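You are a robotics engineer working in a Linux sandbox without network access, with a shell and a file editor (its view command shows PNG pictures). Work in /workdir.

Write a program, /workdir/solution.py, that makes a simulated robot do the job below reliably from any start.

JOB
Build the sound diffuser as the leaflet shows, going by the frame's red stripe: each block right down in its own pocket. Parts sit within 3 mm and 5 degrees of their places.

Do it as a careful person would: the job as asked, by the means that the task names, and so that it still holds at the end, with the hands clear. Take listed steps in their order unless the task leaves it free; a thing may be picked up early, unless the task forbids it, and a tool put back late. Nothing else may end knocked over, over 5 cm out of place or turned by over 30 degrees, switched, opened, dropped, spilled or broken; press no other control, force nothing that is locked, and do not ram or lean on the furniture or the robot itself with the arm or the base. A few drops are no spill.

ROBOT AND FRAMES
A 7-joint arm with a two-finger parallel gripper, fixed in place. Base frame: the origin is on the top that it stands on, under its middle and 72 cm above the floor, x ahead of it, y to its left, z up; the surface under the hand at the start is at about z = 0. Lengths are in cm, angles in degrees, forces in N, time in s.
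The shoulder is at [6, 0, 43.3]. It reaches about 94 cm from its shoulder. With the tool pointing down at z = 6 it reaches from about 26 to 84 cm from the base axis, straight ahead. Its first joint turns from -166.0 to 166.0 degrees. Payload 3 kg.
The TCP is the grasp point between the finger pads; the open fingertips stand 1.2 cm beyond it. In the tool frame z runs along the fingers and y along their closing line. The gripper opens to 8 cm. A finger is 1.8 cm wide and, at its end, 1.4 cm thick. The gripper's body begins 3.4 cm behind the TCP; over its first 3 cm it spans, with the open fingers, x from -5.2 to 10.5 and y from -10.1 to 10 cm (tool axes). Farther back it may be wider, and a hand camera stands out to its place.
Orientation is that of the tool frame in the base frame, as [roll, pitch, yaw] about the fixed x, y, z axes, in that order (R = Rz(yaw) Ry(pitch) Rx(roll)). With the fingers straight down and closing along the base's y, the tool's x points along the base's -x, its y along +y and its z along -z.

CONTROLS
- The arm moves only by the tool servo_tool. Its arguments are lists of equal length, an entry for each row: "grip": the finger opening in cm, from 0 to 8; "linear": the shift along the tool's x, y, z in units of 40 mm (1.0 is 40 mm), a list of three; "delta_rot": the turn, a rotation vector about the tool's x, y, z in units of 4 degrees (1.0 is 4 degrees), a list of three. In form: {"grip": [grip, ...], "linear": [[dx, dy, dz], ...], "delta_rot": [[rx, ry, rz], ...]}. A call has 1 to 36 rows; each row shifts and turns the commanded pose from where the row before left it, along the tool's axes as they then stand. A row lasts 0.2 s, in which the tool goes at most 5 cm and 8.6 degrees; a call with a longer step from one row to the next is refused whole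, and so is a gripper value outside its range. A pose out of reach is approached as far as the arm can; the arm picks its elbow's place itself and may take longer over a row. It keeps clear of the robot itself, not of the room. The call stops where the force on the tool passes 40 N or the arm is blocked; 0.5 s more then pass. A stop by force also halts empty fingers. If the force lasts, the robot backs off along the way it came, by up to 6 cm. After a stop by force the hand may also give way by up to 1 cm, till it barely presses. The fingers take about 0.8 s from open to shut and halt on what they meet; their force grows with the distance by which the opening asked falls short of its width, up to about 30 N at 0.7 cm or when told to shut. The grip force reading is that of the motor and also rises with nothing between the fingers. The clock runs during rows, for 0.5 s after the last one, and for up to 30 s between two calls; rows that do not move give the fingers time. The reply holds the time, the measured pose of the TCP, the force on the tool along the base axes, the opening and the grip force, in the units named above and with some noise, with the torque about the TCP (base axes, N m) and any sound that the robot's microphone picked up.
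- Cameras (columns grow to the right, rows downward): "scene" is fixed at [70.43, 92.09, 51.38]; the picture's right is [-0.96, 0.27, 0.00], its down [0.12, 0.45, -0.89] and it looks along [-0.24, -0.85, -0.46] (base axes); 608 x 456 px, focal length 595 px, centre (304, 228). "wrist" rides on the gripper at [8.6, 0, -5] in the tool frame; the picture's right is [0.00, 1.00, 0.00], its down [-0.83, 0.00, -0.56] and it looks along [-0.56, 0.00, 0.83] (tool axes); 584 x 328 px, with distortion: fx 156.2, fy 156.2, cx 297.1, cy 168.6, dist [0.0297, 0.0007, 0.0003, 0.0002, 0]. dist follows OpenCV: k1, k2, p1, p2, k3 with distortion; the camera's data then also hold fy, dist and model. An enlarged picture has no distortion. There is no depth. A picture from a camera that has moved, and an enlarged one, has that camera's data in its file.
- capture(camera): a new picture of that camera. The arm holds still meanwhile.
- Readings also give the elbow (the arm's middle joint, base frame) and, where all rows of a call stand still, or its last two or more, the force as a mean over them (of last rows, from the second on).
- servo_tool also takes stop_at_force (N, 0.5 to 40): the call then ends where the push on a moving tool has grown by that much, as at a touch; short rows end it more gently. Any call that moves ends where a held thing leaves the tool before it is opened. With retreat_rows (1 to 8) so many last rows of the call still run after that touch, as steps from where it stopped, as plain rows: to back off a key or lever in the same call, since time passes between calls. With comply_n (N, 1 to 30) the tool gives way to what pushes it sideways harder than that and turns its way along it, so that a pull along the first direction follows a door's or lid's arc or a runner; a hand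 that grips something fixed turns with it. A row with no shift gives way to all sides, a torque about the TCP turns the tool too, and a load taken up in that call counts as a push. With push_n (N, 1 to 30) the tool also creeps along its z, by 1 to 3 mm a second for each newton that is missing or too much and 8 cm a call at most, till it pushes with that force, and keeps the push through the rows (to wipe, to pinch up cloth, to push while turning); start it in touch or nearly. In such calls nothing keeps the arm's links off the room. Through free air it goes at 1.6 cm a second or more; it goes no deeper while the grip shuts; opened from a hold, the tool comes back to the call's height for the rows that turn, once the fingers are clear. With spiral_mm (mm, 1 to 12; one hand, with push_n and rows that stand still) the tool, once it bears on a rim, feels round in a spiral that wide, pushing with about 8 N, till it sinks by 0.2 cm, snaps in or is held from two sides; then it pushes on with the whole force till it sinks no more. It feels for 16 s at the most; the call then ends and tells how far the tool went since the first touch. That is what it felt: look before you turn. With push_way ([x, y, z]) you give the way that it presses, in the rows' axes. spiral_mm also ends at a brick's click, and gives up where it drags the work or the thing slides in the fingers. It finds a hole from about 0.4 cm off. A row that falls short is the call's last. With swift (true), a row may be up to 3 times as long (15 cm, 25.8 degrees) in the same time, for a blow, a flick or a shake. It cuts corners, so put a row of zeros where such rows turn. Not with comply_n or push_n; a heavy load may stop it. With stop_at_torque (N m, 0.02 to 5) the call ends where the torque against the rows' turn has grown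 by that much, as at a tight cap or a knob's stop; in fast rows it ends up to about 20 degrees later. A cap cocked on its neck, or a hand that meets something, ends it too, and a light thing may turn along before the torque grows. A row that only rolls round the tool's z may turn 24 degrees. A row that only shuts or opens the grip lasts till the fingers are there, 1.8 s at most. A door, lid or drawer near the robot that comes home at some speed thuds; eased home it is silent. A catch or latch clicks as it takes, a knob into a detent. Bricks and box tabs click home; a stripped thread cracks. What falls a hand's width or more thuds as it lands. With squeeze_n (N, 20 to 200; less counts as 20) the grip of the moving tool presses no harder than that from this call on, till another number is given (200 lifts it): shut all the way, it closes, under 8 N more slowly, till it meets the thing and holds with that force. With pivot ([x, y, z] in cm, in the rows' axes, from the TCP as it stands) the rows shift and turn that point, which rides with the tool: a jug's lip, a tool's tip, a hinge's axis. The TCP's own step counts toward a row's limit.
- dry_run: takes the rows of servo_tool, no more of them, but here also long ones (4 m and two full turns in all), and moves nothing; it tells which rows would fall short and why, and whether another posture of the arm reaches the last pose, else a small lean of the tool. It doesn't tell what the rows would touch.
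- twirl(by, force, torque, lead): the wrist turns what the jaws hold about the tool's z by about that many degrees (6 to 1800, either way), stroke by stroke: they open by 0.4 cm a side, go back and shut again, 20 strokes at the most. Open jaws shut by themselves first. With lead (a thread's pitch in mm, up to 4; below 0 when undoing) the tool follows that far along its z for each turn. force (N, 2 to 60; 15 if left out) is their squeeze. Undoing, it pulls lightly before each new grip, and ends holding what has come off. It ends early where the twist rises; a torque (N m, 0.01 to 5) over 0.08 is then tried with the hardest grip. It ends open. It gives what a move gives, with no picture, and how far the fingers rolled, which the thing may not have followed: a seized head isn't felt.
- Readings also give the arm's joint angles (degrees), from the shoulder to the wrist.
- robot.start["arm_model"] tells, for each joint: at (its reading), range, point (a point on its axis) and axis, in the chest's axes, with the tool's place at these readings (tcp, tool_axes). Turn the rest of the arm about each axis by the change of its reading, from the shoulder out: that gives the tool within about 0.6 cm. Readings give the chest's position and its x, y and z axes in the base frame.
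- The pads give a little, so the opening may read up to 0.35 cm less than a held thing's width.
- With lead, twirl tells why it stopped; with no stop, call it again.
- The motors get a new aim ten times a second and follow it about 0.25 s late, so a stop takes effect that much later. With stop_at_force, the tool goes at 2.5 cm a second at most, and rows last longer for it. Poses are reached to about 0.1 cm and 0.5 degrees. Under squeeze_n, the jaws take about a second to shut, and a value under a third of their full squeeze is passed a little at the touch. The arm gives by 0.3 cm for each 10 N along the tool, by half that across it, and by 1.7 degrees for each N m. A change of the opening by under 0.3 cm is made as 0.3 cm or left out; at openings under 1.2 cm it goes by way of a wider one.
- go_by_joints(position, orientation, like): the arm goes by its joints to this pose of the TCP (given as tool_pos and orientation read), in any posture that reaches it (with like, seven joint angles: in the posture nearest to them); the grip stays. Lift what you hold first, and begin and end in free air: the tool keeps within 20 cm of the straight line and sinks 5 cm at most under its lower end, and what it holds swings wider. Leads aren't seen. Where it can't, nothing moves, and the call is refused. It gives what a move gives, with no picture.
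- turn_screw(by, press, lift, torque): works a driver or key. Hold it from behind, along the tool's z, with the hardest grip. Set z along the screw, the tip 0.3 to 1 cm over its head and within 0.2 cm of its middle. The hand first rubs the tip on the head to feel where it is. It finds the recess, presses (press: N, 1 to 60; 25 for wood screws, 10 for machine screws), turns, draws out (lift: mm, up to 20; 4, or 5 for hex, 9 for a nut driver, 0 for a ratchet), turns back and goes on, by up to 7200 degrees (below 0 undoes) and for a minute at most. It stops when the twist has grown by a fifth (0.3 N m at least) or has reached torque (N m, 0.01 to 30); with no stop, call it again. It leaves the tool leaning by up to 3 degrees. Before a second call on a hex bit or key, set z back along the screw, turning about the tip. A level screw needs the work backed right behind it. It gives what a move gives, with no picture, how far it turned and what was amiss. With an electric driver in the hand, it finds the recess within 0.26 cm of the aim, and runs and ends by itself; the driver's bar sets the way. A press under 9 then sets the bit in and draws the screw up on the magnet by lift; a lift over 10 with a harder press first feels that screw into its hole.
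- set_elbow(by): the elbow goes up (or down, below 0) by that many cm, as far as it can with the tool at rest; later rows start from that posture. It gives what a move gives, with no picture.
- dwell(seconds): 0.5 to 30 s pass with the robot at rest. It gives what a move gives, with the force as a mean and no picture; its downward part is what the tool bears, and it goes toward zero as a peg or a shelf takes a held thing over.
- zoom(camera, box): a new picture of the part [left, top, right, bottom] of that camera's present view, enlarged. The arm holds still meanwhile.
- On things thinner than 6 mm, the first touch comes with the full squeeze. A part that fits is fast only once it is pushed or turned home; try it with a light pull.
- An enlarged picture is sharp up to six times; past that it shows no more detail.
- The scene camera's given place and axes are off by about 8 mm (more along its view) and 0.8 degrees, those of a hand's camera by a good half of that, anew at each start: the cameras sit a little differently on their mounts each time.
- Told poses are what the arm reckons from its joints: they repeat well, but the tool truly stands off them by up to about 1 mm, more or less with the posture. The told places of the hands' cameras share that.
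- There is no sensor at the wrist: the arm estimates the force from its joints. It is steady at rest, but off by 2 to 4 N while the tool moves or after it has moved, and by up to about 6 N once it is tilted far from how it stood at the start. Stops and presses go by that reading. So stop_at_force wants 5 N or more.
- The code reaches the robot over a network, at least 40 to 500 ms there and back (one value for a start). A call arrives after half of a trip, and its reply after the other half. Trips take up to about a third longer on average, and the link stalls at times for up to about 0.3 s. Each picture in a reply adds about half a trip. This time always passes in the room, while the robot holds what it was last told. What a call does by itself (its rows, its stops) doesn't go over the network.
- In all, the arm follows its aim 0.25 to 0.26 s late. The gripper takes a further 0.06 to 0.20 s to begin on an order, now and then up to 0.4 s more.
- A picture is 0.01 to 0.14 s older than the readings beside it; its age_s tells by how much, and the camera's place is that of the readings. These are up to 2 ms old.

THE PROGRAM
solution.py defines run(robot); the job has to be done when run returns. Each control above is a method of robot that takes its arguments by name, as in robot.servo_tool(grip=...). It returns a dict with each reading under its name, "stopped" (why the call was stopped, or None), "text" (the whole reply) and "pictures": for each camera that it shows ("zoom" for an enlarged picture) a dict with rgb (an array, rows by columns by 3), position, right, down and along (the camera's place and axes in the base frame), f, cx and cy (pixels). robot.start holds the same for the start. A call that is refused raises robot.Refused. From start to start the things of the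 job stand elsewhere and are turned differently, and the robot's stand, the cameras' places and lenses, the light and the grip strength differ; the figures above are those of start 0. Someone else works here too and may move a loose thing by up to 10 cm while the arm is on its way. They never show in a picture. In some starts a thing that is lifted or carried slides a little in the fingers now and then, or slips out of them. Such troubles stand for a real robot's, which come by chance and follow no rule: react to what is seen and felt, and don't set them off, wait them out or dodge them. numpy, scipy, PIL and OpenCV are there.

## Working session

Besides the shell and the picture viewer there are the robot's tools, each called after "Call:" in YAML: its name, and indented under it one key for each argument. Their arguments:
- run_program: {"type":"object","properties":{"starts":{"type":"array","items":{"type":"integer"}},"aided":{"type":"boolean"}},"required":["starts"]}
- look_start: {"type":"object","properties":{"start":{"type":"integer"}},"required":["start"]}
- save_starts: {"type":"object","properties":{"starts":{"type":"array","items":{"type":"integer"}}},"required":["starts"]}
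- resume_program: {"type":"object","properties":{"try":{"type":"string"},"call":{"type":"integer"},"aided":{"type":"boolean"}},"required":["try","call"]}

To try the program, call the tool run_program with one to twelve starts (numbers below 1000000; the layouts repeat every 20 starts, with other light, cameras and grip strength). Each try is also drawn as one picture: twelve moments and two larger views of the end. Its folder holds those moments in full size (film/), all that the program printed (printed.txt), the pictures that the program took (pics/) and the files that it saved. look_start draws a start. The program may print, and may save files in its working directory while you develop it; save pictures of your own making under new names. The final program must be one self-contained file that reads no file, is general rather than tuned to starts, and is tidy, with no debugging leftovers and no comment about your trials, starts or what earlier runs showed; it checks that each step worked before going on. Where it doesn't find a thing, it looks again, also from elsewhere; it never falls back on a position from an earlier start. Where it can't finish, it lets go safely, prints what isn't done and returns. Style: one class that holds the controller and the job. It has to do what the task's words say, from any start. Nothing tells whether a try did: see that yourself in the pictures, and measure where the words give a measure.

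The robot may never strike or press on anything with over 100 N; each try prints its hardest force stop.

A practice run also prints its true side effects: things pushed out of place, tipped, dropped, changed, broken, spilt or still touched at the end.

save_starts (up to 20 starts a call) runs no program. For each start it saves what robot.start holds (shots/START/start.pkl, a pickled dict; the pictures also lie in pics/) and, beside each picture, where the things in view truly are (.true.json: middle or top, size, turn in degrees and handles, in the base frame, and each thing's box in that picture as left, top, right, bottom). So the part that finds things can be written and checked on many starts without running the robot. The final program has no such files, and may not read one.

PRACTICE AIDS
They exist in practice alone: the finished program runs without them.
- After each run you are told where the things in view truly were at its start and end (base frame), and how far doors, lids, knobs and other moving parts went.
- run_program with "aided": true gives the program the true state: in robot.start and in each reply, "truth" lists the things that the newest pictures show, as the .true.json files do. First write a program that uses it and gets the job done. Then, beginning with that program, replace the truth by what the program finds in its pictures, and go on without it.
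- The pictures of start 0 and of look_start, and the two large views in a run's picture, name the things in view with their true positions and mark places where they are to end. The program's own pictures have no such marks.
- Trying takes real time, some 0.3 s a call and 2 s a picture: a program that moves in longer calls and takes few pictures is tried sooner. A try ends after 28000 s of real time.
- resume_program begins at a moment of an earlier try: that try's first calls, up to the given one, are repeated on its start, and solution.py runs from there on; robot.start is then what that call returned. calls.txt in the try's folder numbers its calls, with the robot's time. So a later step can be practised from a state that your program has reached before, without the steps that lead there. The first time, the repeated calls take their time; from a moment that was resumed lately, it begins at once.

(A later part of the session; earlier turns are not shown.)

View /workdir/dev/tiles.png

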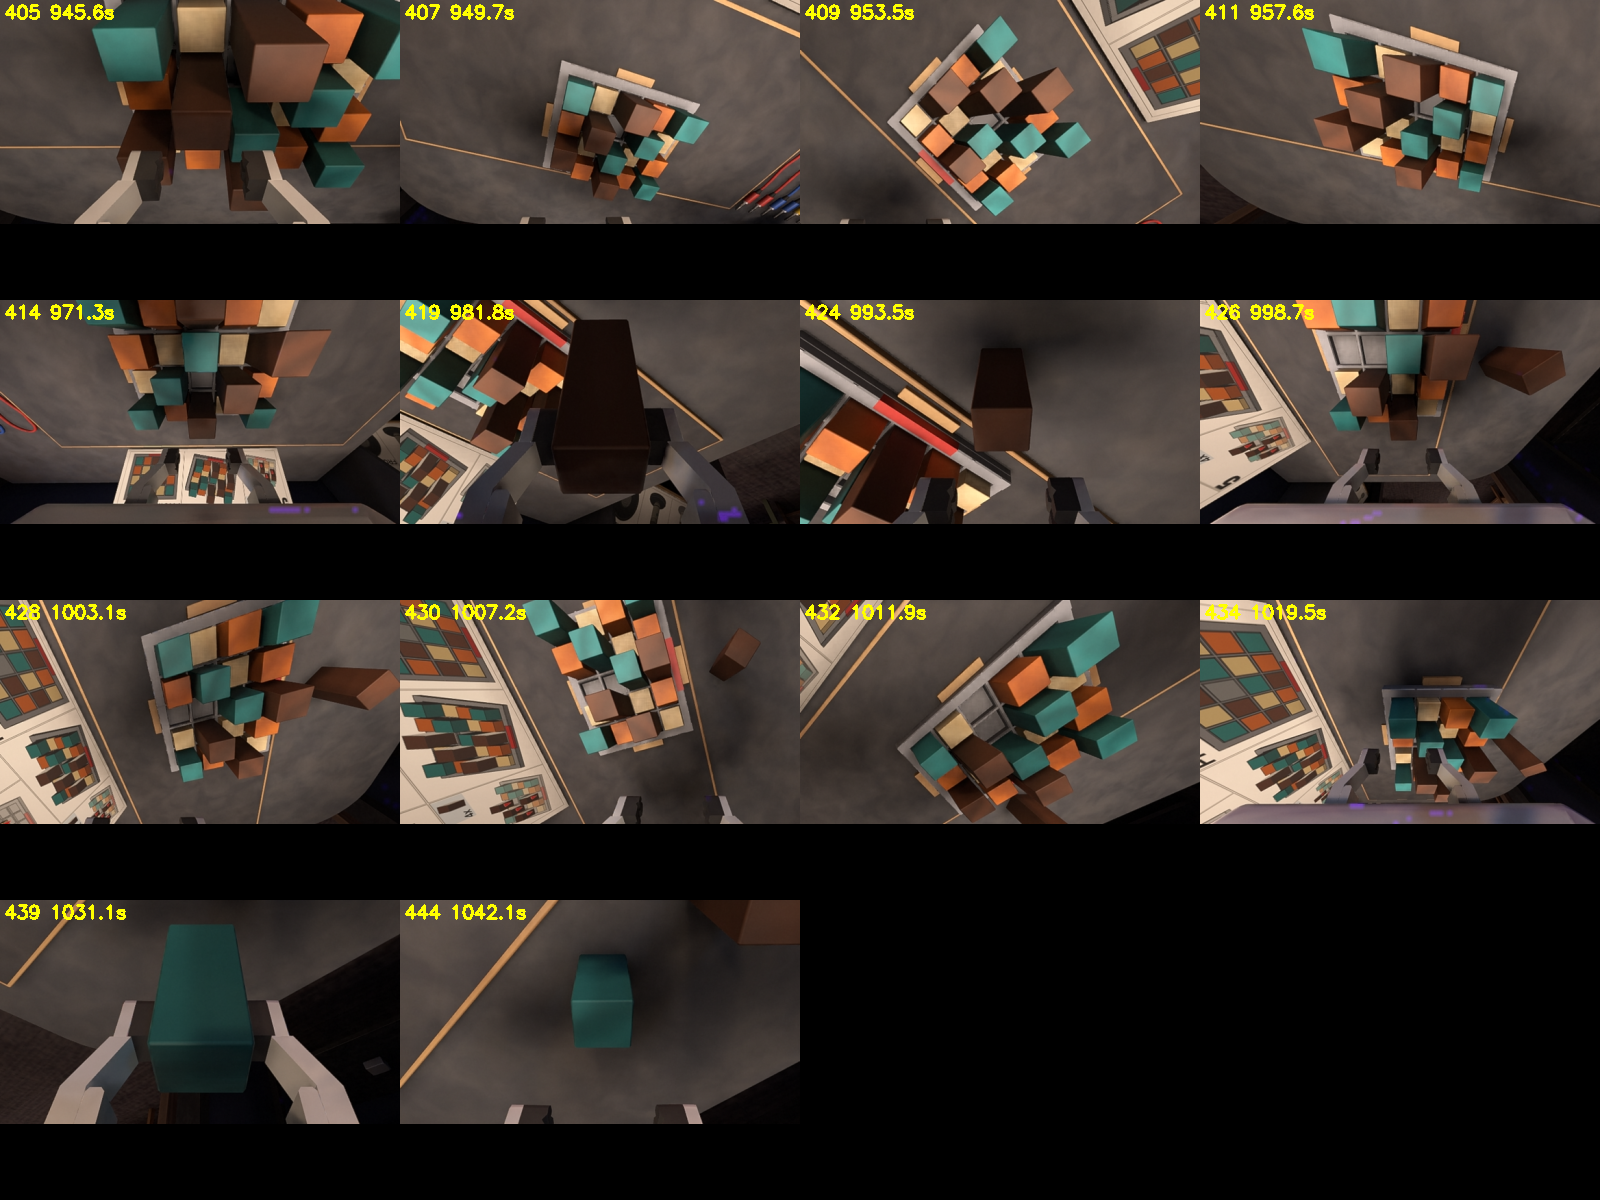

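```bash
cd /workdir; sed -n 1,420p solution.py
```

```text
"""Builds the sound diffuser from its leaflet.

Lengths are in cm and angles in degrees. A pose is a 4 x 4 matrix in the base frame, and a box is
a pose with its half sizes. Most helpers take whole stacks of poses.
"""
from contextlib import suppress
from itertools import chain, compress, product
from types import SimpleNamespace

import cv2
import numpy as np
from numpy.linalg import inv, norm
from scipy.ndimage import uniform_filter
from scipy.spatial.transform import Rotation

# The blocks, in the order of the leaflet's steps.
HEIGHTS = {"cream": 2.6, "orange": 4.6, "teal": 6.6, "brown": 8.6}
KINDS = list(HEIGHTS)
SIDE, BEVEL = 3.4, 0.1
# The opening with which the fingers come down round a block, and a height above every block.
OPEN, BLOCK_TOPS = 4.7, 10.0
MOST_MOVES = 90
# How the leaflet prints the blocks and an empty pocket, as fractions of its paper's colour.
INKS = {"cream": (0.83, 0.73, 0.53), "orange": (0.76, 0.40, 0.22), "teal": (0.24, 0.48, 0.47),
        "brown": (0.40, 0.27, 0.23), "empty": (0.51, 0.51, 0.52)}
# The tints of the blocks from glare to deep shade, and those of greys and of other colours.
SHADES = {
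    "cream": ((-0.03, 0.12, 0.05), (0.02, 0.22, 0.03), (0.11, 0.28, -0.01), (0.13, 0.28, -0.12),
              (0.18, 0.36, -0.2), (0.16, 0.28, -0.29)),
    "orange": ((0.22, 0.35, -0.01), (0.3, 0.34, -0.02), (0.31, 0.46, -0.02), (0.42, 0.42, -0.06),
               (0.52, 0.58, -0.1), (0.62, 0.78, -0.22), (0.66, 0.87, -0.29), (0.63, 0.66, -0.31),
               (0.59, 0.52, -0.38)),
    "teal": ((-0.33, 0.04, -0.03), (-0.55, 0.04, -0.1), (-0.71, -0.12, -0.27), (-0.68, 0.05, -0.27),
             (-0.4, 0.07, -0.35), (-0.25, 0.04, -0.45)),
    "brown": ((0.24, 0.17, -0.12), (0.33, 0.23, -0.15), (0.42, 0.3, -0.26), (0.48, 0.38, -0.33),
              (0.36, 0.2, -0.4), (0.47, 0.05, -0.27), (0.5, -0.2, -0.28), (0.3, 0.14, -0.47)),
    "other": ((0.0, 0.01, 0.0), (0.04, 0.03, -0.1), (0.06, 0.05, -0.2), (0.09, 0.06, -0.3),
              (0.11, 0.05, -0.4), (0.05, 0.0, -0.5), (-0.05, -0.3, -0.35), (-0.4, -0.6, -0.2),
              (0.2, -0.6, -0.3), (0.7, 0.06, -0.08), (0.95, 0.1, -0.2), (0.2, 0.9, -0.18),
              (-0.6, 0.5, -0.2), (0.27, 0.45, -0.1))}

# The frame. Its origin is the middle of the pockets' floor, and the stripe lies on its -y side.
ROWS, COLUMNS, PITCH = 4, 5, 4.0
FRAME_HALF = np.array([11.19, 9.19])
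POCKET_HALF, WALL_TOP, FRAME_TOP = 1.755, 0.85, 1.0
STRIPE = ((-4.0, -9.2), (4.0, -8.0))
TRAY_DEPTH, TABLE_DEPTH = 0.9, 2.1
# The frame, its two pairs of cleats, its tray and the back of the desk, as (low, high) corners.
FRAME_BOXES = (((*-FRAME_HALF, -3), (*FRAME_HALF, FRAME_TOP)), ((-12.6, -3.1, -3), (12.6, 3.1, 0)),
               ((-3.1, -10.6, -3), (3.1, 10.6, 0)), ((-38, -11.3, -3), (38, 20.6, -TRAY_DEPTH)),
               ((-100, 38, -3), (100, 60, 100)))
POCKETS = {(row, column): np.array([(column - 2) * PITCH, (1.5 - row) * PITCH, 0.0])
           for row, column in product(range(ROWS), range(COLUMNS))}
# The spots round the frame at which the camera searches for blocks.
SWEEP = ((27, 3), (-27, 3), (0, -22), (47, 8), (0, 5), (24, -22), (-24, -22), (-42, 8), (45, 25), (-35, 22))

# The arm: its links, the span from the shoulder to the wrist within which it moves freely, and its stand.
SHOULDER = np.array([6.0, 0.0, 43.3])
UPPER_ARM, FOREARM, WRIST_BACK, WRIST_ASIDE = 32.66, 39.28, 20.7, 8.8
SPAN_MIN, SPAN_MAX = 22.6, 71.45
STAND = ((-30, -16, 0), (15.3, 23, 10.3))

# The hand in the tool frame, as (low, high) corners. A finger is given from its pad outward.
FINGER = (((-0.92, 0, -0.8), (0.92, 1.4, 1.2)), ((-1.05, 0, -3.4), (1.05, 2.7, -0.8)))
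HAND = (((-2.2, -10.2, -5.6), (2.2, 10.2, -3.4)), ((-3.2, -10.4, -12.6), (3.2, 10.4, -5.6)),
        ((7.0, -1.6, -7.6), (10.5, 1.6, -4.0)), ((3.0, -1.0, -10.0), (7.0, 1.0, -6.2)),
        ((-5.2, -1.8, -8.6), (-2.9, 1.8, -4.2)), ((-4.5, -7.5, -16.0), (7.5, 5.0, -10.5)))
WRIST = (((-4.5, -5.5, -28.0), (13.0, 5.5, -16.3)), ((5.0, 5.5, -24.5), (12.6, 12.5, -16.9)))
CAMERA_AT, CAMERA_LEAN = (8.6, 0.0, -5.05), 34.27


def pose(position=(0, 0, 0), rotation=np.eye(3)):
    """The pose with the given position and rotation matrix."""
    position, rotation = np.asarray(position, float), np.asarray(rotation, float)
    result = np.zeros(np.broadcast_shapes(position.shape[:-1], rotation.shape[:-2]) + (4, 4))
    result[..., :3, :3], result[..., :3, 3], result[..., 3, 3] = rotation, position, 1
    return result


def turn(vector):
    """The rotation matrix of a rotation vector."""
    vector = np.asarray(vector, float)
    matrix = Rotation.from_rotvec(vector.reshape(-1, 3), degrees=True).as_matrix()
    return matrix.reshape(vector.shape + (3,))


def turn_about(axis, angle):
    return turn(np.multiply.outer(angle, np.eye(3)[axis]))


def turn_between(a, b):
    """The rotation vector that takes pose a to pose b, in the axes of a."""
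    relative = a[..., :3, :3].swapaxes(-1, -2) @ b[..., :3, :3]
    vector = Rotation.from_matrix(relative.reshape(-1, 3, 3)).as_rotvec(degrees=True)
    return vector.reshape(relative.shape[:-1])


def place(frames, points):
    """Points (n x 3) of the given frames, in the frames' parent."""
    return points @ frames[..., :3, :3].swapaxes(-1, -2) + frames[..., None, :3, 3]


def raised(poses, height):
    return pose(np.multiply.outer(height, [0, 0, 1.0])) @ poses


def unit(vectors):
    return vectors / np.maximum(norm(vectors, axis=-1, keepdims=True), 1e-9)


def boxes(corners):
    """Poses and half sizes of boxes that are given by their low and high corners."""
    corners = np.asarray(corners, float)
    return pose(corners.mean(-2)), (corners[..., 1, :] - corners[..., 0, :]) / 2


def box_corners(half):
    return np.array(list(product((-1, 1), repeat=3))) * half


def block_half(kind):
    return np.array([SIDE, SIDE, HEIGHTS[kind]]) / 2


def new_block(kind, box):
    """What is known of a block: the pocket that it fills, its pose in the hand, how often it was
    set aside, and whether a pocket was emptied for its sake."""
    return SimpleNamespace(kind=kind, pose=box, half=block_half(kind), pocket=None, in_hand=None,
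                           parkings=0, urgent=False)


def lowest(poses, halves):
    """The height of each box's lowest corner."""
    return poses[..., 2, 3] - (abs(poses[..., 2, :3]) * halves).sum(-1)


def highest(poses, halves):
    return 2 * poses[..., 2, 3] - lowest(poses, halves)


def box_gaps(poses_a, halves_a, poses_b, halves_b):
    """How far boxes a and b lie apart along their best separating axis (below 0: they overlap)."""
    to_a = poses_a[:, :3, :3].swapaxes(1, 2)
    rotation = to_a @ poses_b[:, :3, :3]
    shift = np.einsum("nij,nj->ni", to_a, poses_b[:, :3, 3] - poses_a[:, :3, 3])
    spread = abs(rotation)
    faces_a = abs(shift) - halves_a - np.einsum("nij,nj->ni", spread, halves_b)
    faces_b = (abs(np.einsum("ni,nij->nj", shift, rotation)) - halves_b
               - np.einsum("ni,nij->nj", halves_a, spread))
    one, two = [1, 2, 0], [2, 0, 1]
    edges = (abs(shift[:, two, None] * rotation[:, one] - shift[:, one, None] * rotation[:, two])
             - halves_a[:, one, None] * spread[:, two] - halves_a[:, two, None] * spread[:, one]
             - halves_b[:, None, one] * spread[:, :, two] - halves_b[:, None, two] * spread[:, :, one])
    length = np.sqrt(np.maximum(1 - rotation ** 2, 1e-9))
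    edges = np.where(length > 0.05, edges / length, -np.inf)
    return np.max([faces_a.max(1), faces_b.max(1), edges.max((1, 2))], axis=0)


def hand_pose(position, heading, lean=0.0):
    """The fingers point down and lean toward the camera's side, which faces the heading."""
    return pose(position, turn_about(2, heading) @ np.diag([1.0, -1, -1]) @ turn_about(1, lean))


def lean_of(poses):
    """The angle between a pose's z axis and the vertical."""
    return np.degrees(np.arccos(np.minimum(abs(poses[..., 2, 2]), 1)))


def bearing_of(box):
    """The direction in which a pose lies, seen from the shoulder."""
    return np.degrees(np.arctan2(box[1, 3], box[0, 3] - SHOULDER[0]))


def posture(tools):
    """The span from the shoulder to the wrist, and the angles of the last two joints."""
    x, y, z = np.einsum("...i,...ij->j...", tools[..., :3, 3] - SHOULDER, tools[..., :3, :3])
    aside, ahead = np.hypot(x, y) - WRIST_ASIDE, z - WRIST_BACK
    span = np.hypot(aside, ahead)
    cosine = (FOREARM ** 2 + span ** 2 - UPPER_ARM ** 2) / (2 * FOREARM * span)
    bend = np.degrees(np.arctan2(aside, ahead) - np.arccos(np.clip(cosine, -1, 1))) - 12.1
    roll = (np.degrees(np.arctan2(y, -x)) + 225) % 360 - 225
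    return span, bend, roll


def reachable(tools):
    span, bend, roll = posture(tools)
    return ((span > SPAN_MIN - 0.2) & (span < SPAN_MAX) & (bend > -24) & (bend < 150)
            & (roll > -192) & (roll < 102))


def kept_off_shoulder(tools):
    """The poses, pushed outward as far as it takes for the elbow not to fold up."""
    tools = tools.copy()
    for _ in range(12):
        lack = np.maximum(SPAN_MIN - posture(tools)[0], 0)
        if not (lack > 0.01).any():
            break
        tools[..., :2, 3] += 1.3 * lack[..., None] * unit(tools[..., :2, 3] - SHOULDER[:2])
    return tools


def line(start, goal, step=3.0):
    """Poses from start to goal. The hand rolls the way round that its last joint allows."""
    headings, swings = [], []
    for tool in (start, goal):
        quaternion = Rotation.from_matrix(np.diag([1.0, -1, -1]) @ tool[:3, :3]).as_quat()
        heading = -2 * np.degrees(np.arctan2(quaternion[2], quaternion[3]))
        nearest = bearing_of(tool) + 180 - posture(tool)[2]
        headings.append(nearest + (heading - nearest + 180) % 360 - 180)
        swings.append(turn_between(hand_pose((0, 0, 0), heading), tool))
    shift, roll, swing = goal[:3, 3] - start[:3, 3], headings[1] - headings[0], swings[1] - swings[0]
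    count = int(max(norm(shift) / step, (abs(roll) + norm(swing)) / 7.5)) + 1
    share = np.arange(1, count + 1) / count
    upright = hand_pose(start[:3, 3] + np.outer(share, shift), headings[0] + share * roll)
    return upright @ pose(rotation=turn(swings[0] + np.outer(share, swing)))


def sample(image, pixels, outside=0):
    """The image's values at the given (column, row) places."""
    flat = np.clip(pixels.reshape(-1, 2), -1e4, 1e4).astype(np.float32)
    padded = np.concatenate([flat, np.zeros((-len(flat) % 512 + 512, 2), np.float32)])
    values = cv2.remap(image, padded.reshape(-1, 512, 2), None, cv2.INTER_LINEAR,
                       borderMode=cv2.BORDER_CONSTANT, borderValue=[outside] * 4)
    return values.reshape(len(padded), -1)[:len(flat)].reshape(pixels.shape[:-1] + image.shape[2:])


def redness(rgb):
    red, green, blue = np.moveaxis(rgb, -1, 0)
    return np.clip((red - green - 2 * abs(green - blue)) / (red + green + 30), 0, 0.4)


def tint(colours):
    """Colours as fractions of white, in terms that shade changes little: two hues and a brightness."""
    red, green, blue = np.moveaxis(np.log(np.maximum(colours, 0) + 0.04), -1, 0)
    return np.stack([red - green, green - blue, 0.06 * (red + green + blue)], -1)


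def outlines(mask):
    return cv2.findContours(mask, cv2.RETR_EXTERNAL, cv2.CHAIN_APPROX_NONE)[0]


def sharpened(corners, outline):
    """The corners of a quadrangle, anticlockwise in the picture, from lines fitted to its sides."""
    if cv2.contourArea(corners, oriented=True) > 0:
        corners = corners[::-1]
    sides = []
    for start, end in zip(corners, np.roll(corners, -1, axis=0)):
        along, across = ((outline - start) @ np.array([end - start, (end - start)[::-1] * (1, -1)]).T).T
        length = norm(end - start) ** 2
        near = outline[(abs(along / length - 0.5) < 0.45) & (abs(across / length) < 0.15)]
        dx, dy, x, y = cv2.fitLine(np.float32([start, end, *near]), cv2.DIST_HUBER, 0, 0.01, 0.01)[:, 0]
        sides.append((dy, -dx, dx * y - dy * x))
    points = np.cross(np.roll(sides, 1, axis=0), sides)
    return points[:, :2] / np.where(points[:, 2:] == 0, 1e-9, points[:, 2:])


def flat_grid(xs, ys, z=0.0):
    x, y = np.meshgrid(xs, ys)
    return np.stack([x, y, np.full_like(x, z, float)], -1)


def frame_edges():
    """Points on the frame's edges, the way to their darker side, and the wall they belong to."""
    edges = []
    for out, centre in product(np.array([[1, 0, 0], [-1, 0, 0], [0, 1, 0], [0, -1, 0]]), POCKETS.values()):
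        for along in (-0.9, 0.0, 0.9):
            foot = centre + POCKET_HALF * out + along * out[[1, 0, 2]]
            edges += [(foot + (0, 0, WALL_TOP), -out, -out), (foot, out, -out)]
    for axis, sign, share in product((0, 1), (-1, 1), np.linspace(-0.9, 0.9, 30)):
        if abs(share) > 0.42:
            point = np.append(FRAME_HALF * np.roll([sign, share], axis), WALL_TOP + 0.06)
            edges.append((point, sign * np.eye(3)[axis], np.zeros(3)))
    return [np.array(part, float) for part in zip(*edges)]


def block_edges():
    """The edges of the cube from -1 to 1: the way along each, and the normals of its two faces."""
    axes = np.eye(3)
    edges = [(axes[a], first * axes[a - 1], second * axes[a - 2])
             for a, first, second in product(range(3), (-1, 1), (-1, 1))]
    return [np.array(part) for part in zip(*edges)]


def centred(in_hand):
    """A block's pose in the tool frame, once the pads have squared and centred it."""
    pitch = np.degrees(np.arctan2(-in_hand[0, 2], -in_hand[2, 2]))
    return pose(in_hand[:3, 3] * (1, 0, 1), turn_about(1, pitch) @ np.diag([1.0, -1, -1]))


def grips(kind, turning):
    """The tool poses that hold a block near its upper end, and the share of the pads on it.

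    To turn it over, the pads may also sit near one of its sides.
    """
    leans = (0, 10, 20, 30, 37, 45, 53, 60, 75, 90)
    lean, depth, aside = np.array(list(product(
        sorted({*leans, *np.negative(leans)}), (0.0, 0.25, 0.55, 1.2, 2.0, 3.3), (0.0, 0.7, 1.15, 1.55)))).T
    half = block_half(kind)
    tools = hand_pose(np.column_stack([-aside * np.sign(lean), 0 * lean, half[2] - depth]), 0 * lean, lean)
    pads = flat_grid(*[np.linspace(-0.75, 0.75, 6)] * 2).reshape(-1, 3)[:, [0, 2, 1]]
    share = np.clip((half - abs(place(tools, pads))) / 0.3 + 0.5, 0, 1).prod(-1).mean(1)
    palm, palm_half = boxes(HAND[0])
    room = box_gaps(tools @ palm, np.tile(palm_half, (len(tools), 1)),
                    np.tile(np.eye(4), (len(tools), 1, 1)), np.tile(half, (len(tools), 1)))
    keep = (share > 0.48) & (room > 0.4) & (depth <= half[2]) & ((aside == 0) | (abs(lean) >= 30) & turning)
    return tools[keep], share[keep]


QUARTER_TURNS = pose(rotation=turn_about(2, np.arange(4) * 90.0))
SYMMETRIES = np.concatenate([QUARTER_TURNS, QUARTER_TURNS @ pose(rotation=turn_about(0, 180))])
BLOCK_EDGES = block_edges()
MOUNT = pose(CAMERA_AT, turn_about(1, -CAMERA_LEAN) @ turn_about(2, 90))
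FRAME_EDGES = frame_edges()


class DiffuserBuilder:
    """The controller and the job."""

    def __init__(self, robot):
        self.robot = robot
        self.reading = robot.start
        self.opening = 8.0
        self.mount_error = np.eye(4)
        self.reading_error = np.zeros(3)
        self.white = np.ones(3)
        self.frame = None
        self.leaflet = None
        self.plan = {}
        self.blocks = []
        self.filled_by_hand = set()
        self.held = None
        self.parking = None
        self.blocked = []
        self.rechecked = []
        self.random = np.random.default_rng(0)

    # ------------------------------------------------------------------ moving

    @property
    def tool(self):
        rotation = Rotation.from_euler("xyz", self.reading["orientation"], degrees=True)
        return pose(self.reading["tool_pos"] + self.reading_error, rotation.as_matrix())

    def downward(self):
        """Straight down, in the tool's axes."""
        return (-self.tool[2, :3]).tolist()

    def is_at(self, goal):
        return norm(self.tool[:3, 3] - goal[:3, 3]) < 0.5 and norm(turn_between(self.tool, goal)) < 1.5

    def follow(self, poses, **options):
        """Moves the tool through the poses, as far as it gets. Tells why it was stopped, if it was."""
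        poses = np.concatenate([self.tool[None], poses])
        shifts = (inv(poses[:-1]) @ poses[1:])[:, :3, 3] / 4
        turns = turn_between(poses[:-1], poses[1:]) / 4
        for first in range(0, len(shifts), 36):
            rows = slice(first, first + 36)
            self.reading = self.robot.servo_tool(
                grip=[self.opening] * len(shifts[rows]), linear=shifts[rows].tolist(),
                delta_rot=turns[rows].tolist(), **options)
            if self.reading["stopped"] or not self.is_at(poses[1:][rows][-1]):
                break
        return self.reading["stopped"]

    def set_fingers(self, opening):
        self.opening = float(opening)
        self.follow(self.tool[None])

    def feel_to(self, *goals, force=8, step=0.5):
        """Goes gently through the goals. Tells whether something ended the move."""
        way = np.concatenate([line(start, goal, step) for start, goal in zip((self.tool, *goals), goals)])
        return bool(self.follow(kept_off_shoulder(np.concatenate([way, way[-1:]])), stop_at_force=force))

    def wrist_mirrored(self):
        """Whether the wrist has gone over to its mirrored posture, in which it has little room."""
        joints = self.reading["joint angles"]
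        return abs(joints[4]) > 90 and joints[5] < -12

    def ways_out(self):
        """Ways up for an arm that is stuck: two that turn the shoulder alone, then some by chance."""
        for lift_first in (True, False):
            outward = unit(self.tool[:3, 3] - SHOULDER)
            lift = max(np.degrees(np.arcsin(-outward[2])), 0)
            swing = bearing_of(self.frame) - bearing_of(self.tool)
            done = np.linspace(0, lift + abs(swing), int((lift + abs(swing)) / 2.5) + 2)
            lifted = np.minimum(done, lift) if lift_first else np.maximum(done - abs(swing), 0)
            rotations = (turn_about(2, np.sign(swing) * (done - lifted))
                         @ turn(np.outer(lifted, unit(np.cross(outward, (0, 0, 1))))))
            yield pose(SHOULDER, rotations) @ pose(-SHOULDER) @ self.tool
        for _ in range(10):
            shift, twist = self.random.normal((0, 0, 6), (5, 5, 2)), self.random.normal(0, 10, 3)
            yield line(self.tool, pose(shift) @ self.tool @ pose(rotation=turn(twist)))

    def free_all_round(self):
        """Whether the hand has the room that a move by joints may take."""
        around = pose(self.tool[:3, 3], self.frame[:3, :3])[None, None], np.array([[22, 22, 20]])
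        return self.tool[2, 3] > BLOCK_TOPS + 20 and self.gaps(around, self.fixtures()).min() > 0

    def straighten_arm(self, stuck):
        """Brings the elbow up and, with an empty hand, the arm back to its plain posture."""
        aloft = self.room(self.tool[None], aloft=True)[0] > 1.5
        if aloft and abs(self.reading["joint angles"][2]) > 30:
            self.reading = self.robot.set_elbow(by=25)
        twisted = aloft and abs(self.reading["joint angles"][2]) > 80
        if self.held or not (stuck or twisted or self.wrist_mirrored()):
            return
        bearing = bearing_of(self.frame)
        home = hand_pose(SHOULDER + turn_about(2, bearing) @ (42, 0, 0), bearing + 180)
        for way in chain([self.route(home)], self.ways_out()):
            if way is None or self.room(way).min() < min(self.room(self.tool[None])[0], 1.0) - 0.15:
                continue
            if not self.follow(way) and self.free_all_round():
                with suppress(self.robot.Refused):
                    self.reading = self.robot.go_by_joints(
                        position=home[:3, 3].tolist(), orientation=[180.0, 0.0, float(bearing % 360 - 180)],
                        like=[float(bearing), -20, 0, 140, 0, 58, 0])
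                    return

    def fixtures(self):
        """The boxes of all that stays where it is."""
```

```bash
cd /workdir; sed -n 420,960p solution.py
```

```text
        """The boxes of all that stays where it is."""
        parts = [boxes(STAND)]
        if self.frame is not None:
            poses, halves = boxes(FRAME_BOXES)
            parts += zip(self.frame @ poses, halves)
        if self.leaflet is not None:
            parts.append(self.leaflet)
        return parts

    @staticmethod
    def finger_boxes(opening):
        """The boxes of both fingers in the tool frame."""
        right = np.array(FINGER) + (0, opening / 2, 0)
        left = right * (1, -1, 1)
        left[..., 1] = left[:, ::-1, 1]
        return boxes(np.concatenate([right, left]))

    def hand_boxes(self, tools, opening):
        """The boxes of the fingers, the hand and the wrist for each of the tool poses."""
        fingers, hand, wrist = self.finger_boxes(opening), boxes(HAND), boxes(WRIST)
        rolled = tools @ pose(rotation=turn_about(2, -posture(tools)[2]))
        poses = [tools[:, None] @ fingers[0], tools[:, None] @ hand[0], rolled[:, None] @ wrist[0]]
        return np.concatenate(poses, 1), np.concatenate([fingers[1], hand[1], wrist[1]])

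    @staticmethod
    def gaps(parts, things, limit=4.0):
        """The room between each set of moving boxes and each of the things, up to the limit."""
        poses, halves = parts
        result = np.full(poses.shape[:2] + (len(things),), limit)
        extent = np.einsum("npij,pj->npi", abs(poses[..., :3, :3]), halves)
        for index, (box, half) in enumerate(things):
            apart = abs(poses[..., :3, 3] - box[:3, 3]) - extent - abs(box[:3, :3]) @ half
            near = np.nonzero(apart.max(-1) < limit)
            count = len(near[0])
            if count:
                exact = box_gaps(poses[near], halves[near[1]], np.broadcast_to(box, (count, 4, 4)),
                                 np.broadcast_to(half, (count, 3)))
                result[near + (index,)] = np.minimum(exact, limit)
        return result.min(1)

    def standing_boxes(self, but=None):
        return [(block.pose, block.half) for block in self.blocks
                if block is not but and block is not self.held]

    def room(self, tools, aloft=False):
        """The room that the hand and what it holds have; aloft, also above any block anywhere."""
        poses, halves = self.hand_boxes(tools, max(self.opening, self.reading["width"]))
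        if self.held:
            poses = np.concatenate([poses, (tools @ self.held.in_hand)[:, None]], 1)
            halves = np.vstack([halves, self.held.half])
        room = self.gaps((poses, halves), self.fixtures() + self.standing_boxes()).min(1)
        return np.minimum(room, lowest(poses, halves).min(1) - BLOCK_TOPS) if aloft else room

    def route(self, goal):
        """The lowest free way to the goal: up, across (by a detour if need be) and down."""
        start = self.tool
        ends = np.array([start, goal])
        low = ends[:, 2, 3].max()
        least = min(self.room(ends).min(), 0.3) - 0.15
        for inward, top in product((0, 8, 16), np.arange(low, max(low, 34) + 1, 1.5)):
            up = kept_off_shoulder(line(start, raised(start, top - start[2, 3]), step=2.0))
            down = kept_off_shoulder(line(goal, raised(goal, top - goal[2, 3]), step=2.0))[::-1]
            across = line(up[-1], down[0])
            if inward:
                middle = across[len(across) // 2].copy()
                middle[:2, 3] -= inward * unit(middle[:2, 3] - SHOULDER[:2])
                across = np.concatenate([line(up[-1], middle), line(middle, down[0])])
            across = kept_off_shoulder(across)
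            if (self.room(across, aloft=True).min() >= 1.8 and posture(across)[0].max() < SPAN_MAX + 0.2
                    and self.room(np.concatenate([up, down])).min() >= least):
                return np.concatenate([up, up[-1:], across, across[-1:], down[1:], [goal] * 3])
        return None

    def travel(self, goal):
        """Goes to the goal through free air. Tells whether it got there."""
        for attempt in range(4):
            if self.frame is not None:
                self.straighten_arm(stuck=attempt == 2)
            way = self.route(goal)
            if way is None:
                return False
            stopped = self.follow(way)
            if stopped and (self.held or "force" in stopped):
                return False
            if self.is_at(goal) and (attempt or self.held or not self.wrist_mirrored()):
                return True
        return False

    # ------------------------------------------------------------------ pictures

    def make_view(self, picture, on_hand=True):
        """A picture without distortion, with the told place of its camera and the state of the hand."""
        axes = np.column_stack([picture["right"], picture["down"], picture["along"]])
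        told = pose(picture["position"], Rotation.from_matrix(axes).as_matrix())
        rgb = np.asarray(picture["rgb"], np.float32)
        return SimpleNamespace(
            rgb=rgb, log=cv2.GaussianBlur(np.log(rgb + 12), (0, 0), 0.7), told=told, f=picture["f"],
            centre=np.array([picture["cx"], picture["cy"]]) - 0.5, size=np.array(rgb.shape[1::-1]),
            tool=told @ inv(MOUNT) if on_hand else None, opening=self.reading["width"], colours=None)

    def camera(self, view):
        return view.told if view.tool is None else view.told @ self.mount_error

    def project(self, view, points):
        """The pixels of the points; those behind the camera land far outside the picture."""
        camera = self.camera(view)
        local = (points - camera[:3, 3]) @ camera[:3, :3]
        pixels = view.centre + view.f * local[..., :2] / np.maximum(local[..., 2:], 1e-3)
        return np.where(local[..., 2:] > 0.5, pixels, -1e4)

    def rays(self, view, pixels):
        local = np.column_stack([(pixels - view.centre) / view.f, np.ones(len(pixels))])
        return unit(local @ self.camera(view)[:3, :3].T)

    def look(self, points=None):
        """A picture from the hand's camera, enlarged round the points if there are any."""
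        lens = self.robot.start["pictures"]["wrist"]
        size = np.array(lens["rgb"].shape[1::-1])
        low, high = np.zeros(2), size
        if points is not None:
            local = place(inv(self.tool @ MOUNT @ self.mount_error), points)
            slope = local[:, :2] / np.maximum(local[:, 2:], 1.0)
            slope *= 1 + lens["dist"][0] * (slope ** 2).sum(1, keepdims=True)
            pixels = (lens["cx"], lens["cy"]) + lens["f"] * slope
            low = np.clip(pixels.min(0), 0, size - 60)
            high = np.clip(pixels.max(0), low + 60, size)
        reply = self.robot.zoom(camera="wrist", box=[int(edge) for edge in (*low, *high)])
        view = self.make_view(reply["pictures"]["zoom"])
        self.reading_error = view.tool[:3, 3] - self.reading["tool_pos"]
        return view

    def in_sight(self, view, points, things=(), margin=0.1):
        """Which of the points lie in the picture and behind neither the hand nor the things."""
        pixels = self.project(view, points)
        seen = ((pixels > 2) & (pixels < view.size - 3)).all(-1)
        things = list(things)
        if view.tool is not None:
            for poses, halves in (self.finger_boxes(view.opening), boxes(HAND[:1])):
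                things += zip(view.tool @ poses, halves)
        eye = self.camera(view)[:3, 3]
        for box, half in things:
            origin, way = (eye - box[:3, 3]) @ box[:3, :3], (points - eye) @ box[:3, :3]
            way = np.where(abs(way) < 1e-9, 1e-9, way)
            first, second = (-half - margin - origin) / way, (half + margin - origin) / way
            enter, leave = np.minimum(first, second).max(-1), np.maximum(first, second).min(-1)
            seen &= ~((enter < leave) & (enter < 1) & (leave > 0))
        return seen

    def viewpoint(self, spot, height, earlier=(), headings=np.arange(0, 360, 30.0), leans=(-20.0, 0.0, 20.0)):
        """A tool pose that shows the spot well, from another side than the earlier ones."""
        ring = [(radius * np.cos(angle), radius * np.sin(angle), 1)
                for radius in (0.25, 0.5, 0.75) for angle in np.arange(12) * np.pi / 6]
        offset, heading, lean = (np.array(part) for part in zip(*product(ring, headings, leans)))
        tools = hand_pose(spot + height * offset, heading, lean) @ pose(-np.array(CAMERA_AT))
        sight = np.einsum("ni,nij->nj", -offset, (tools @ MOUNT)[:, :3, :3])
        across, down = sight[:, 0] / sight[:, 2], sight[:, 1] / sight[:, 2]
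        span, bend, _ = posture(tools)
        good = (reachable(tools) & (span < SPAN_MAX - 1.5) & (bend > 5) & (sight[:, 2] > 0)
                & (abs(across) < 0.65) & (down > -0.5) & (down < 0))
        tools, offset, lean, down = tools[good], offset[good], lean[good], down[good]
        cost = (abs(posture(tools)[2] - posture(self.tool)[2]) / 200 + abs(lean) / 100 + abs(down + 0.25)
                + norm(tools[:, :3, 3] - self.tool[:3, 3], axis=1) / 150
                + 2 * np.maximum(norm(offset[:, :2], axis=1) - 0.5, 0))
        for eye in earlier:
            cost += 5 * np.maximum(0.65 - norm(unit(offset) - unit(eye - spot), axis=1), 0)
        for index in np.argsort(cost)[:60]:
            if self.room(tools[index][None], aloft=True)[0] > 2.6 and self.route(tools[index]) is not None:
                return tools[index]
        return None

    # ------------------------------------------------------------------ fitting models to edges

    def cross_edges(self, view, points, tangents, outward, reach):
        """Lines of pixels across the edges: their middles, normals, steps and pixels."""
        middle = self.project(view, points)
        along = unit(self.project(view, points + 0.01 * tangents) - middle)
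        normal = along[:, ::-1] * (1, -1)
        outer = self.project(view, points + 0.01 * outward) - middle
        normal *= np.where((outer * normal).sum(1, keepdims=True) < 0, -1, 1)
        distance = np.median(norm(points - self.camera(view)[:3, 3], axis=1))
        steps = np.arange(-1, 1.001, 1 / np.ceil(2 * max(reach * view.f / distance, 2.0) + 3))
        steps *= (len(steps) - 1) / 4
        pixels = (middle[:, None, None] + normal[:, None, None] * steps[:, None, None]
                  + along[:, None, None] * np.array([[-1.5], [0], [1.5]]))
        return middle, normal, steps, pixels

    @staticmethod
    def strongest(strength, steps):
        """The place and height of each row's highest peak; no height where it lies at an end."""
        rows, index = np.arange(len(strength)), strength[:, 1:-1].argmax(1) + 1
        before, peak, after = (strength[rows, index + shift] for shift in (-1, 0, 1))
        offset = steps[index] + 0.25 * (before - after) / np.minimum(before - 2 * peak + after, -1e-9)
        return offset, np.where((peak >= before) & (peak >= after), peak, 0)

    def align(self, guess, measure, views, leeway, reaches, calibrate=False):
        """Fits a pose to the edges that measure(view, pose, reach) finds.

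        The leeway is how far the guess may be off along and about its own axes. With calibrate,
        the seat of the hand's camera is fitted too. Gives the pose and the share of the edges that
        it explains.
        """
        scale = np.array([1, 1, 1, *[np.radians(1)] * 3] * 2)
        prior = 1 / (np.array([*leeway, *([0.5] * 6 if calibrate else [1e-5] * 6)]) * scale) ** 2
        fitted, total, agreement = guess, np.zeros(12), 0.0
        for reach in reaches:
            found = [measure(view, fitted, reach) for view in views]
            for _ in range(3):
                rows, misses, weights = [], [], []
                for view, (points, pixels, normals, weight) in zip(views, found):
                    to_camera = inv(self.camera(view)) @ fitted
                    local = place(to_camera, points)
                    slope = local[:, :2] / local[:, 2:]
                    pull = np.column_stack([normals, -(normals * slope).sum(1)])
                    own = pull @ to_camera[:3, :3]
                    rows.append(np.hstack([own, np.cross(points, own), -pull, -np.cross(local, pull)]))
                    misses.append(((slope - (pixels - view.centre) / view.f) * normals).sum(1) * local[:, 2])
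                    weights.append(weight)
                rows, misses, weights = np.vstack(rows), np.concatenate(misses), np.concatenate(weights)
                agreement = ((weights > 0) & (abs(misses) < 0.1)).sum() / max(len(misses), 8)
                weights = weights / (1 + (3 * misses / reach) ** 2) ** 2 / (0.05 + reach / 4) ** 2
                normal_matrix = (rows.T * weights) @ rows + np.diag(prior)
                step = -np.linalg.solve(normal_matrix, (rows.T * weights) @ misses + prior * total)
                total += step
                fitted = fitted @ pose(step[:3], turn(np.degrees(step[3:6])))
                if calibrate:
                    self.mount_error = self.mount_error @ pose(step[6:9], turn(np.degrees(step[9:])))
        return fitted, agreement

    # ------------------------------------------------------------------ the frame

    def measure_frame(self, view, frame, reach):
        """Finds the frame's outline and the top and foot of those walls that face the camera."""
        points, darker, facing = FRAME_EDGES
        eye = place(inv(frame), self.camera(view)[None, :3, 3])[0] - points
        wall_width = WALL_TOP * view.f * (eye * facing).sum(1) / (eye ** 2).sum(1)
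        keep = ~facing.any(1) | (wall_width > 2.5)
        keep &= (points[:, 2] > 0) | (-(eye * darker).sum(1) < 2.8 * eye[:, 2])
        things = self.standing_boxes()
        if self.held:
            things.append((view.tool @ self.held.in_hand, self.held.half))
        keep &= self.in_sight(view, place(frame, points), things, margin=0.12)
        if not keep.any():
            return np.zeros((0, 3)), np.zeros((0, 2)), np.zeros((0, 2)), np.zeros(0)
        points, darker = points[keep], darker[keep] @ frame[:3, :3].T
        middle, normal, steps, pixels = self.cross_edges(
            view, place(frame, points), np.cross(darker, frame[:3, 2]), darker, reach)
        profile = np.exp(sample(view.log, pixels, np.nan).mean((2, 3)))
        fall = np.nan_to_num((profile[:, :-2] - profile[:, 2:]) / profile.mean(1, keepdims=True))
        offset, strength = self.strongest(fall, steps[1:-1])
        return points, middle + normal * offset[:, None], normal, (strength > 0.04) * 1.0

    def spot_frame(self, view):
        """The frame's rough pose: a pale rim with a red stripe, in the view laid flat."""
        cell, level = 0.4, 3.0
        ground = flat_grid(np.arange(0, 100, cell), np.arange(-85, 85, cell), level)
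        rgb = sample(view.rgb, self.project(view, ground))
        pale, red = np.sqrt(rgb.min(-1) / 255), redness(rgb)
        patch = flat_grid(*[np.arange(-42, 43) * cell] * 2)

        def contrast(image, here, there):
            kernel = (here / here.sum() - there / there.sum()).astype(np.float32)
< truncated lines 262-297 >
...me, self.measure_frame, [view],
                                               (1, 1, 2, 1e-3, 1e-3, 4), (1.2, 1.0, 0.7, 0.4, 0.3))
            sides = [self.frame, self.frame @ pose(rotation=turn_about(2, 180))]
            red = [self.stripe_redness(view, side) for side in sides]
            if agreement > 0.55 and max(red) > min(red) + 0.1:
                self.frame = sides[np.argmax(red)]
                return view
            self.frame = None
        raise RuntimeError("the frame was not found")

    def calibrate(self, views):
        """Looks at the frame from all round, which fixes both it and the seat of the camera."""
        middle, bearing = self.frame[:3, 3], bearing_of(self.frame)
        stations = ((115, -22, 17), (115, 22, 25), (200, 25, 21), (200, -18, 25), (285, 0, 19))
        for roll, lean, height in stations:
            tool = self.viewpoint(middle, height, headings=(bearing + roll,), leans=(float(lean),))
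            if tool is not None and self.travel(tool):
                views.append(self.look(self.frame_outline(1.5)))
        self.frame, agreement = self.align(self.frame, self.measure_frame, views, (1, 1, 2, 1e-3, 1e-3, 3),
                                           (1.2, 0.9, 0.6, 0.4, 0.25, 0.15, 0.15), calibrate=True)
        if len(views) < 4 or agreement < 0.6:
            raise RuntimeError("the frame could not be measured")
        rim = place(self.frame, flat_grid(np.linspace(-10, 10, 30), (8.4, 8.7), FRAME_TOP).reshape(-1, 3))
        colours = [sample(view.rgb, self.project(view, rim))[self.in_sight(view, rim)] for view in views]
        self.white = np.median(np.vstack(colours), axis=0)

    # ------------------------------------------------------------------ the leaflet

    @staticmethod
    def read_panel(rgb, corners, paper):
        """Reads a drawing as the frame from above. Gives how badly that fits, and the plan."""
        outline = np.float32([(-1, -1), (1, -1), (1, 1), (-1, 1)] * FRAME_HALF)
        to_picture = cv2.getPerspectiveTransform(outline, np.float32(corners))

        def colours(points):
            flat = np.float32(points[..., :2].reshape(1, -1, 2))
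            return sample(rgb, cv2.perspectiveTransform(flat, to_picture)[0]) / paper

        stripe = flat_grid(np.linspace(-2.5, 2.5, 9), [-8.6])
        if np.median(redness(200 * colours(stripe)) - redness(200 * colours(-stripe))) < 0.08:
            return np.inf, None
        plan, misfit = {}, 0.0
        for pocket, centre in POCKETS.items():
            patch = colours(centre + flat_grid(*[np.linspace(-1, 1, 5)] * 2))
            distance = {kind: np.percentile(norm(tint(patch) - tint(np.array(ink)), axis=1), 80)
                        for kind, ink in INKS.items()}
            kind = min(distance, key=distance.get)
            misfit = max(misfit, distance[kind])
            if kind in HEIGHTS:
                plan[pocket] = kind
        return misfit if set(plan.values()) == set(KINDS) else np.inf, plan

    def find_plan(self, view):
        """The plan in a view of the leaflet, with the corners of its drawing and the sheet's outline."""
        level = cv2.GaussianBlur(view.rgb.min(-1), (0, 0), 0.6)
        best = None
        for share in (0.6, 0.7, 0.8):
            bright = np.uint8(level > share * np.percentile(level, 95))
            closed = cv2.morphologyEx(bright, cv2.MORPH_CLOSE, np.ones((5, 5)))
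            sheet = cv2.convexHull(max(outlines(closed), key=cv2.contourArea))
            inside = cv2.fillConvexPoly(np.zeros_like(bright), sheet, 1)
            paper = np.median(view.rgb[inside & bright > 0], axis=0)
            drawn = cv2.erode(inside, np.ones((5, 5))) & ~bright
            for outline in outlines(cv2.morphologyEx(drawn, cv2.MORPH_OPEN, np.ones((3, 3)))):
                if cv2.contourArea(outline) < 900:
                    continue
                corners = cv2.approxPolyDP(outline, 0.04 * cv2.arcLength(outline, True), True)[:, 0]
                if len(corners) != 4:
                    continue
                corners = sharpened(corners, outline[:, 0])
                for first in range(4):
                    turned = np.roll(corners, first, axis=0)
                    misfit, plan = self.read_panel(view.rgb, turned, paper)
                    if misfit < (best.misfit if best else 0.45):
                        best = SimpleNamespace(misfit=misfit, plan=plan, corners=turned, sheet=sheet[:, 0],
                                               view=view)
        return best

    def leaflet_box(self, first, second):
        """The room that the leaflet takes up, from two sightings of its plan."""
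        eyes = [self.camera(seen.view)[:3, 3] for seen in (first, second)]
        corners = []
        for rays in zip(self.rays(first.view, first.corners), self.rays(second.view, second.corners)):
            depth = np.linalg.lstsq(np.column_stack([rays[0], -rays[1]]), eyes[1] - eyes[0], rcond=None)[0]
            corners.append(eyes[0] + depth[0] * rays[0])
        right = unit((corners[1] + corners[2] - corners[0] - corners[3]) * (1, 1, 0))
        front = unit(np.cross(right, corners[2] + corners[3] - corners[0] - corners[1]))
        sheet = pose(np.mean(corners, axis=0), np.column_stack([right, np.cross(front, right), front]))
        points = []
        for eye, seen in zip(eyes, (first, second)):
            rays = self.rays(seen.view, seen.sheet)
            points += list(eye + rays * ((sheet[:3, 3] - eye) @ front / (rays @ front))[:, None])
        local = place(inv(sheet), np.array(points))
        box, half = boxes((local.min(0) - (0.5, 0.5, 8), local.max(0) + (0.5, 1.5, 0.5)))
        return sheet @ box, half

    def read_leaflet(self):
        """Looks for the leaflet all round the frame, until two views give the same plan."""
        for lean, side in product((-25.0, -10.0), (0, 90, -90, 180)):
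            station = self.frame @ pose(rotation=turn_about(2, side))
            heading = np.degrees(np.arctan2(-station[1, 1], -station[0, 1]))
            sightings = []
            for aside in (9, -9, 0):
                eye = place(station, np.array([[aside, -2.0, 30.0]]))[0]
                tool = hand_pose(eye, heading, lean) @ pose(-np.array(CAMERA_AT))
                if not reachable(tool) or not self.travel(tool):
                    continue
                seen = self.find_plan(self.look(place(station, box_corners((25, 8, 14)) + (0, 28, 12))))
                if seen is None:
                    continue
                for earlier in sightings:
                    if earlier.plan == seen.plan:
                        self.plan, self.leaflet = seen.plan, self.leaflet_box(earlier, seen)
                        return
                sightings.append(seen)
        raise RuntimeError("the leaflet could not be read")

    # ------------------------------------------------------------------ the blocks

    def colours(self, view):
        """For each pixel, how likely it is to show each kind of block."""
        if view.colours is None:
            rgb = cv2.GaussianBlur(view.rgb, (0, 0), 0.8)
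            tints = np.float32(tint(rgb / self.white))
            glare = np.clip(1.03 * self.white.min(), 225, 248)
            tints[rgb[..., :2].min(-1) > glare] = SHADES["cream"][1]
            distances = []
            for shades in SHADES.values():
                shades = np.float32(shades)
                distances.append(((shades ** 2).sum(1) - 2 * tints @ shades.T).min(-1))
            distances = np.dstack(distances)
            odds = np.exp((distances.min(-1, keepdims=True) - distances) / 0.008)
            view.colours = odds[..., :len(KINDS)] / odds.sum(-1, keepdims=True)
        return view.colours

    def silhouette(self, view, box, half):
        """The mask of the pixels that a box covers."""
        mask = np.zeros(view.rgb.shape[:2], np.uint8)
        pixels = self.project(view, place(box, box_corners(half)))
        if pixels.min() > -1e4:
            cv2.fillConvexPoly(mask, cv2.convexHull(np.int32(np.clip(pixels, -3e3, 3e3).round())), 1)
        return mask > 0

    def evidence(self, view, known):
        """For each pixel and kind: 1 for that kind, -1 against, 0 where a known thing may hide it."""
        colours = self.colours(view)
        evidence = 2 * colours - 1 + 0.6 * (colours.sum(-1, keepdims=True) - colours)
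        for block in known:
            box = view.tool @ block.in_hand if block is self.held else block.pose
            own = colours[..., KINDS.index(block.kind)] > 0.2
            evidence[self.silhouette(view, box, block.half + 0.15) & own] = 0
        for poses, halves in (self.finger_boxes(view.opening), boxes(HAND[:1])):
            for box, half in zip(view.tool @ poses, halves):
                evidence[self.silhouette(view, box, half) & (colours.sum(-1) < 0.5)] = 0
        return [np.ascontiguousarray(layer) for layer in np.moveaxis(evidence, -1, 0)]

    def outline_scores(self, kind, poses, views, evidences, band=0.3):
        """For each pose of a block, how well its outline parts its colour from the rest (up to 1),
        and how much of that outline could be judged (1 for each whole view)."""
        half = block_half(kind)
        along, first, second = BLOCK_EDGES
        points = ((first + second)[:, None] + along[:, None] * np.array([[-0.7], [0], [0.7]])) * half
        shift = band * (first + second)[:, None]
        probes = place(poses, np.array([points - shift, points + shift]).reshape(-1, 3))
        sunk = abs(place(inv(self.frame), probes[:, :36])) < (*FRAME_HALF, FRAME_TOP + band)
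        sunk = sunk.all(-1).reshape(-1, 12, 3)
        total, count = np.zeros((2, len(poses)))
        for view, evidence in zip(views, evidences):
            eye = np.einsum("ni,nij->nj", self.camera(view)[:3, 3] - poses[:, :3, 3], poses[:, :3, :3])
            on_outline = (eye @ first.T > abs(first) @ half) != (eye @ second.T > abs(second) @ half)
            values = sample(evidence[KINDS.index(kind)], self.project(view, probes)).reshape(-1, 2, 12, 3)
            inner, outer = values[:, 0], values[:, 1]
            judged = on_outline[..., None] & ~sunk & (inner != 0)
            total += (judged * (inner - np.where(outer == 0, -0.5, outer)) / 2).sum((1, 2))
            count += judged.sum((1, 2))
        return total / (count + 2), count / 16

    def search_pose(self, kind, poses, views, evidences, steps):
        """Improves the best of the poses by random steps along and about their own axes."""
        for spread in (1.0, 0.8, 0.6, 0.45, 0.3, 0.2, 0.13, 0.08, 0.0):
            scores, shown = self.outline_scores(kind, poses, views, evidences, 0.25 + 0.45 * spread)
            scores *= np.minimum(shown / max(0.6 * shown.max(), 0.1), 1)
            elite = poses[np.argsort(-scores)[:20]]
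            trials = np.repeat(elite, 10, axis=0)
            step = spread * self.random.normal(size=(len(trials), 6)) * steps
            poses = np.concatenate([elite, trials @ pose(step[:, :3], turn(step[:, 3:]))])
        return poses[0], scores.max()

    def block_edge_finder(self, block):
        """A measure for align() that finds the block's outline and the edges between its faces."""
        things = self.standing_boxes(but=block) + self.fixtures()[1:2]

        def measure(view, box, reach):
            along, first, second = (np.repeat(part, 8, axis=0) for part in BLOCK_EDGES)
            points = (first + second + along * np.tile(np.linspace(-0.8, 0.8, 8), 12)[:, None]) * block.half
            eye = place(inv(box), self.camera(view)[None, :3, 3])[0] - points
            facing = np.array([(unit(eye) * normal).sum(1) for normal in (first, second)])
            inner = facing.min(0) > 0
            share = np.where(inner, 0.5, abs(facing[0]) > abs(facing[1]))[:, None]
            points -= BEVEL * (share * first + (1 - share) * second)
            keep = np.where(inner, facing.min(0) > 0.2, facing.max(0) > 0)
            keep &= self.in_sight(view, place(box, points), things, margin=0.15)
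            if not keep.any():
                return np.zeros((0, 3)), np.zeros((0, 2)), np.zeros((0, 2)), np.zeros(0)
            points, inner = points[keep], inner[keep, None]
            along, outward = along[keep] @ box[:3, :3].T, (first + second)[keep] @ box[:3, :3].T
            middle, normal, steps, pixels = self.cross_edges(view, place(box, points), along, outward, reach)
            profile = np.exp(sample(view.log, pixels, np.nan).mean(2))
            change = np.nan_to_num((profile[:, :-2] - profile[:, 2:]) / profile.mean(1, keepdims=True))
            change = norm(2 * change - 1.5 * change.mean(-1, keepdims=True), axis=-1)
            own = self.colours(view)[..., KINDS.index(block.kind)]
            across = (0.5 * min(steps[-1], 5) + 1) * normal[:, None]
            before, after = (sample(own, pixels[:, 1:-1, 1] + side * across) for side in (-1, 1))
            fitting = np.where(inner, before * after, before * (1.2 - after))
            offset, strength = self.strongest(change * cv2.blur(fitting, (3, 1)), steps[1:-1])
            return points, middle + normal * offset[:, None], normal, (strength > 0.02) * 1.0

        return measure

    def refine(self, block, views, loose=0.5, sinking=0.5):
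        """Fits the block's pose to its edges. One that stands or lies flat stays so."""
        upward = abs(block.pose[2, :3])
        shifts = loose + (sinking - loose) * upward ** 2
        turns = np.maximum(8 * upward, 1e-3) if upward.max() > 0.9999 else (6, 6, 6)
        block.pose, agreement = self.align(block.pose, self.block_edge_finder(block), views,
                                           (*shifts, *turns), (0.6, 0.45, 0.3, 0.2, 0.15))
        return agreement

    def guess_poses(self, kind, seed, views, evidences):
        """Seated, standing, lying and leaning poses that explain the colour round the seed, with scores."""
        seats = self.frame @ pose([centre + (0, 0, HEIGHTS[kind] / 2) for centre in POCKETS.values()])
        near = norm(seats[:, :2, 3] - seed[:2], axis=1) < PITCH
        if near.any():
            scores = self.outline_scores(kind, seats[near], views, evidences, band=0.4)[0]
            filled = np.array([pocket in self.filled_by_hand for pocket in POCKETS])
            scores += 0.15 * (filled[near] & (scores > 0.5))
            yield seats[near][scores.argmax()], scores.max()
        for count, tilt, steps, handicap in ((300, 0, (0.8, 0.8, 0.5, 0, 0, 18), 0.0),
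                                             (600, 90, (0.5, 0.8, 0.8, 18, 0, 0), 0.03),
                                             (2000, None, (0.7, 0.7, 0.7, 15, 15, 15), 0.08)):
            if tilt is None:
                rotations = Rotation.random(count, random_state=self.random).as_matrix()
            else:
                rotations = turn_about(2, self.random.uniform(0, 180, count)) @ turn_about(1, tilt)
            positions = seed + 1.3 * self.random.normal(size=(count, 3))
```

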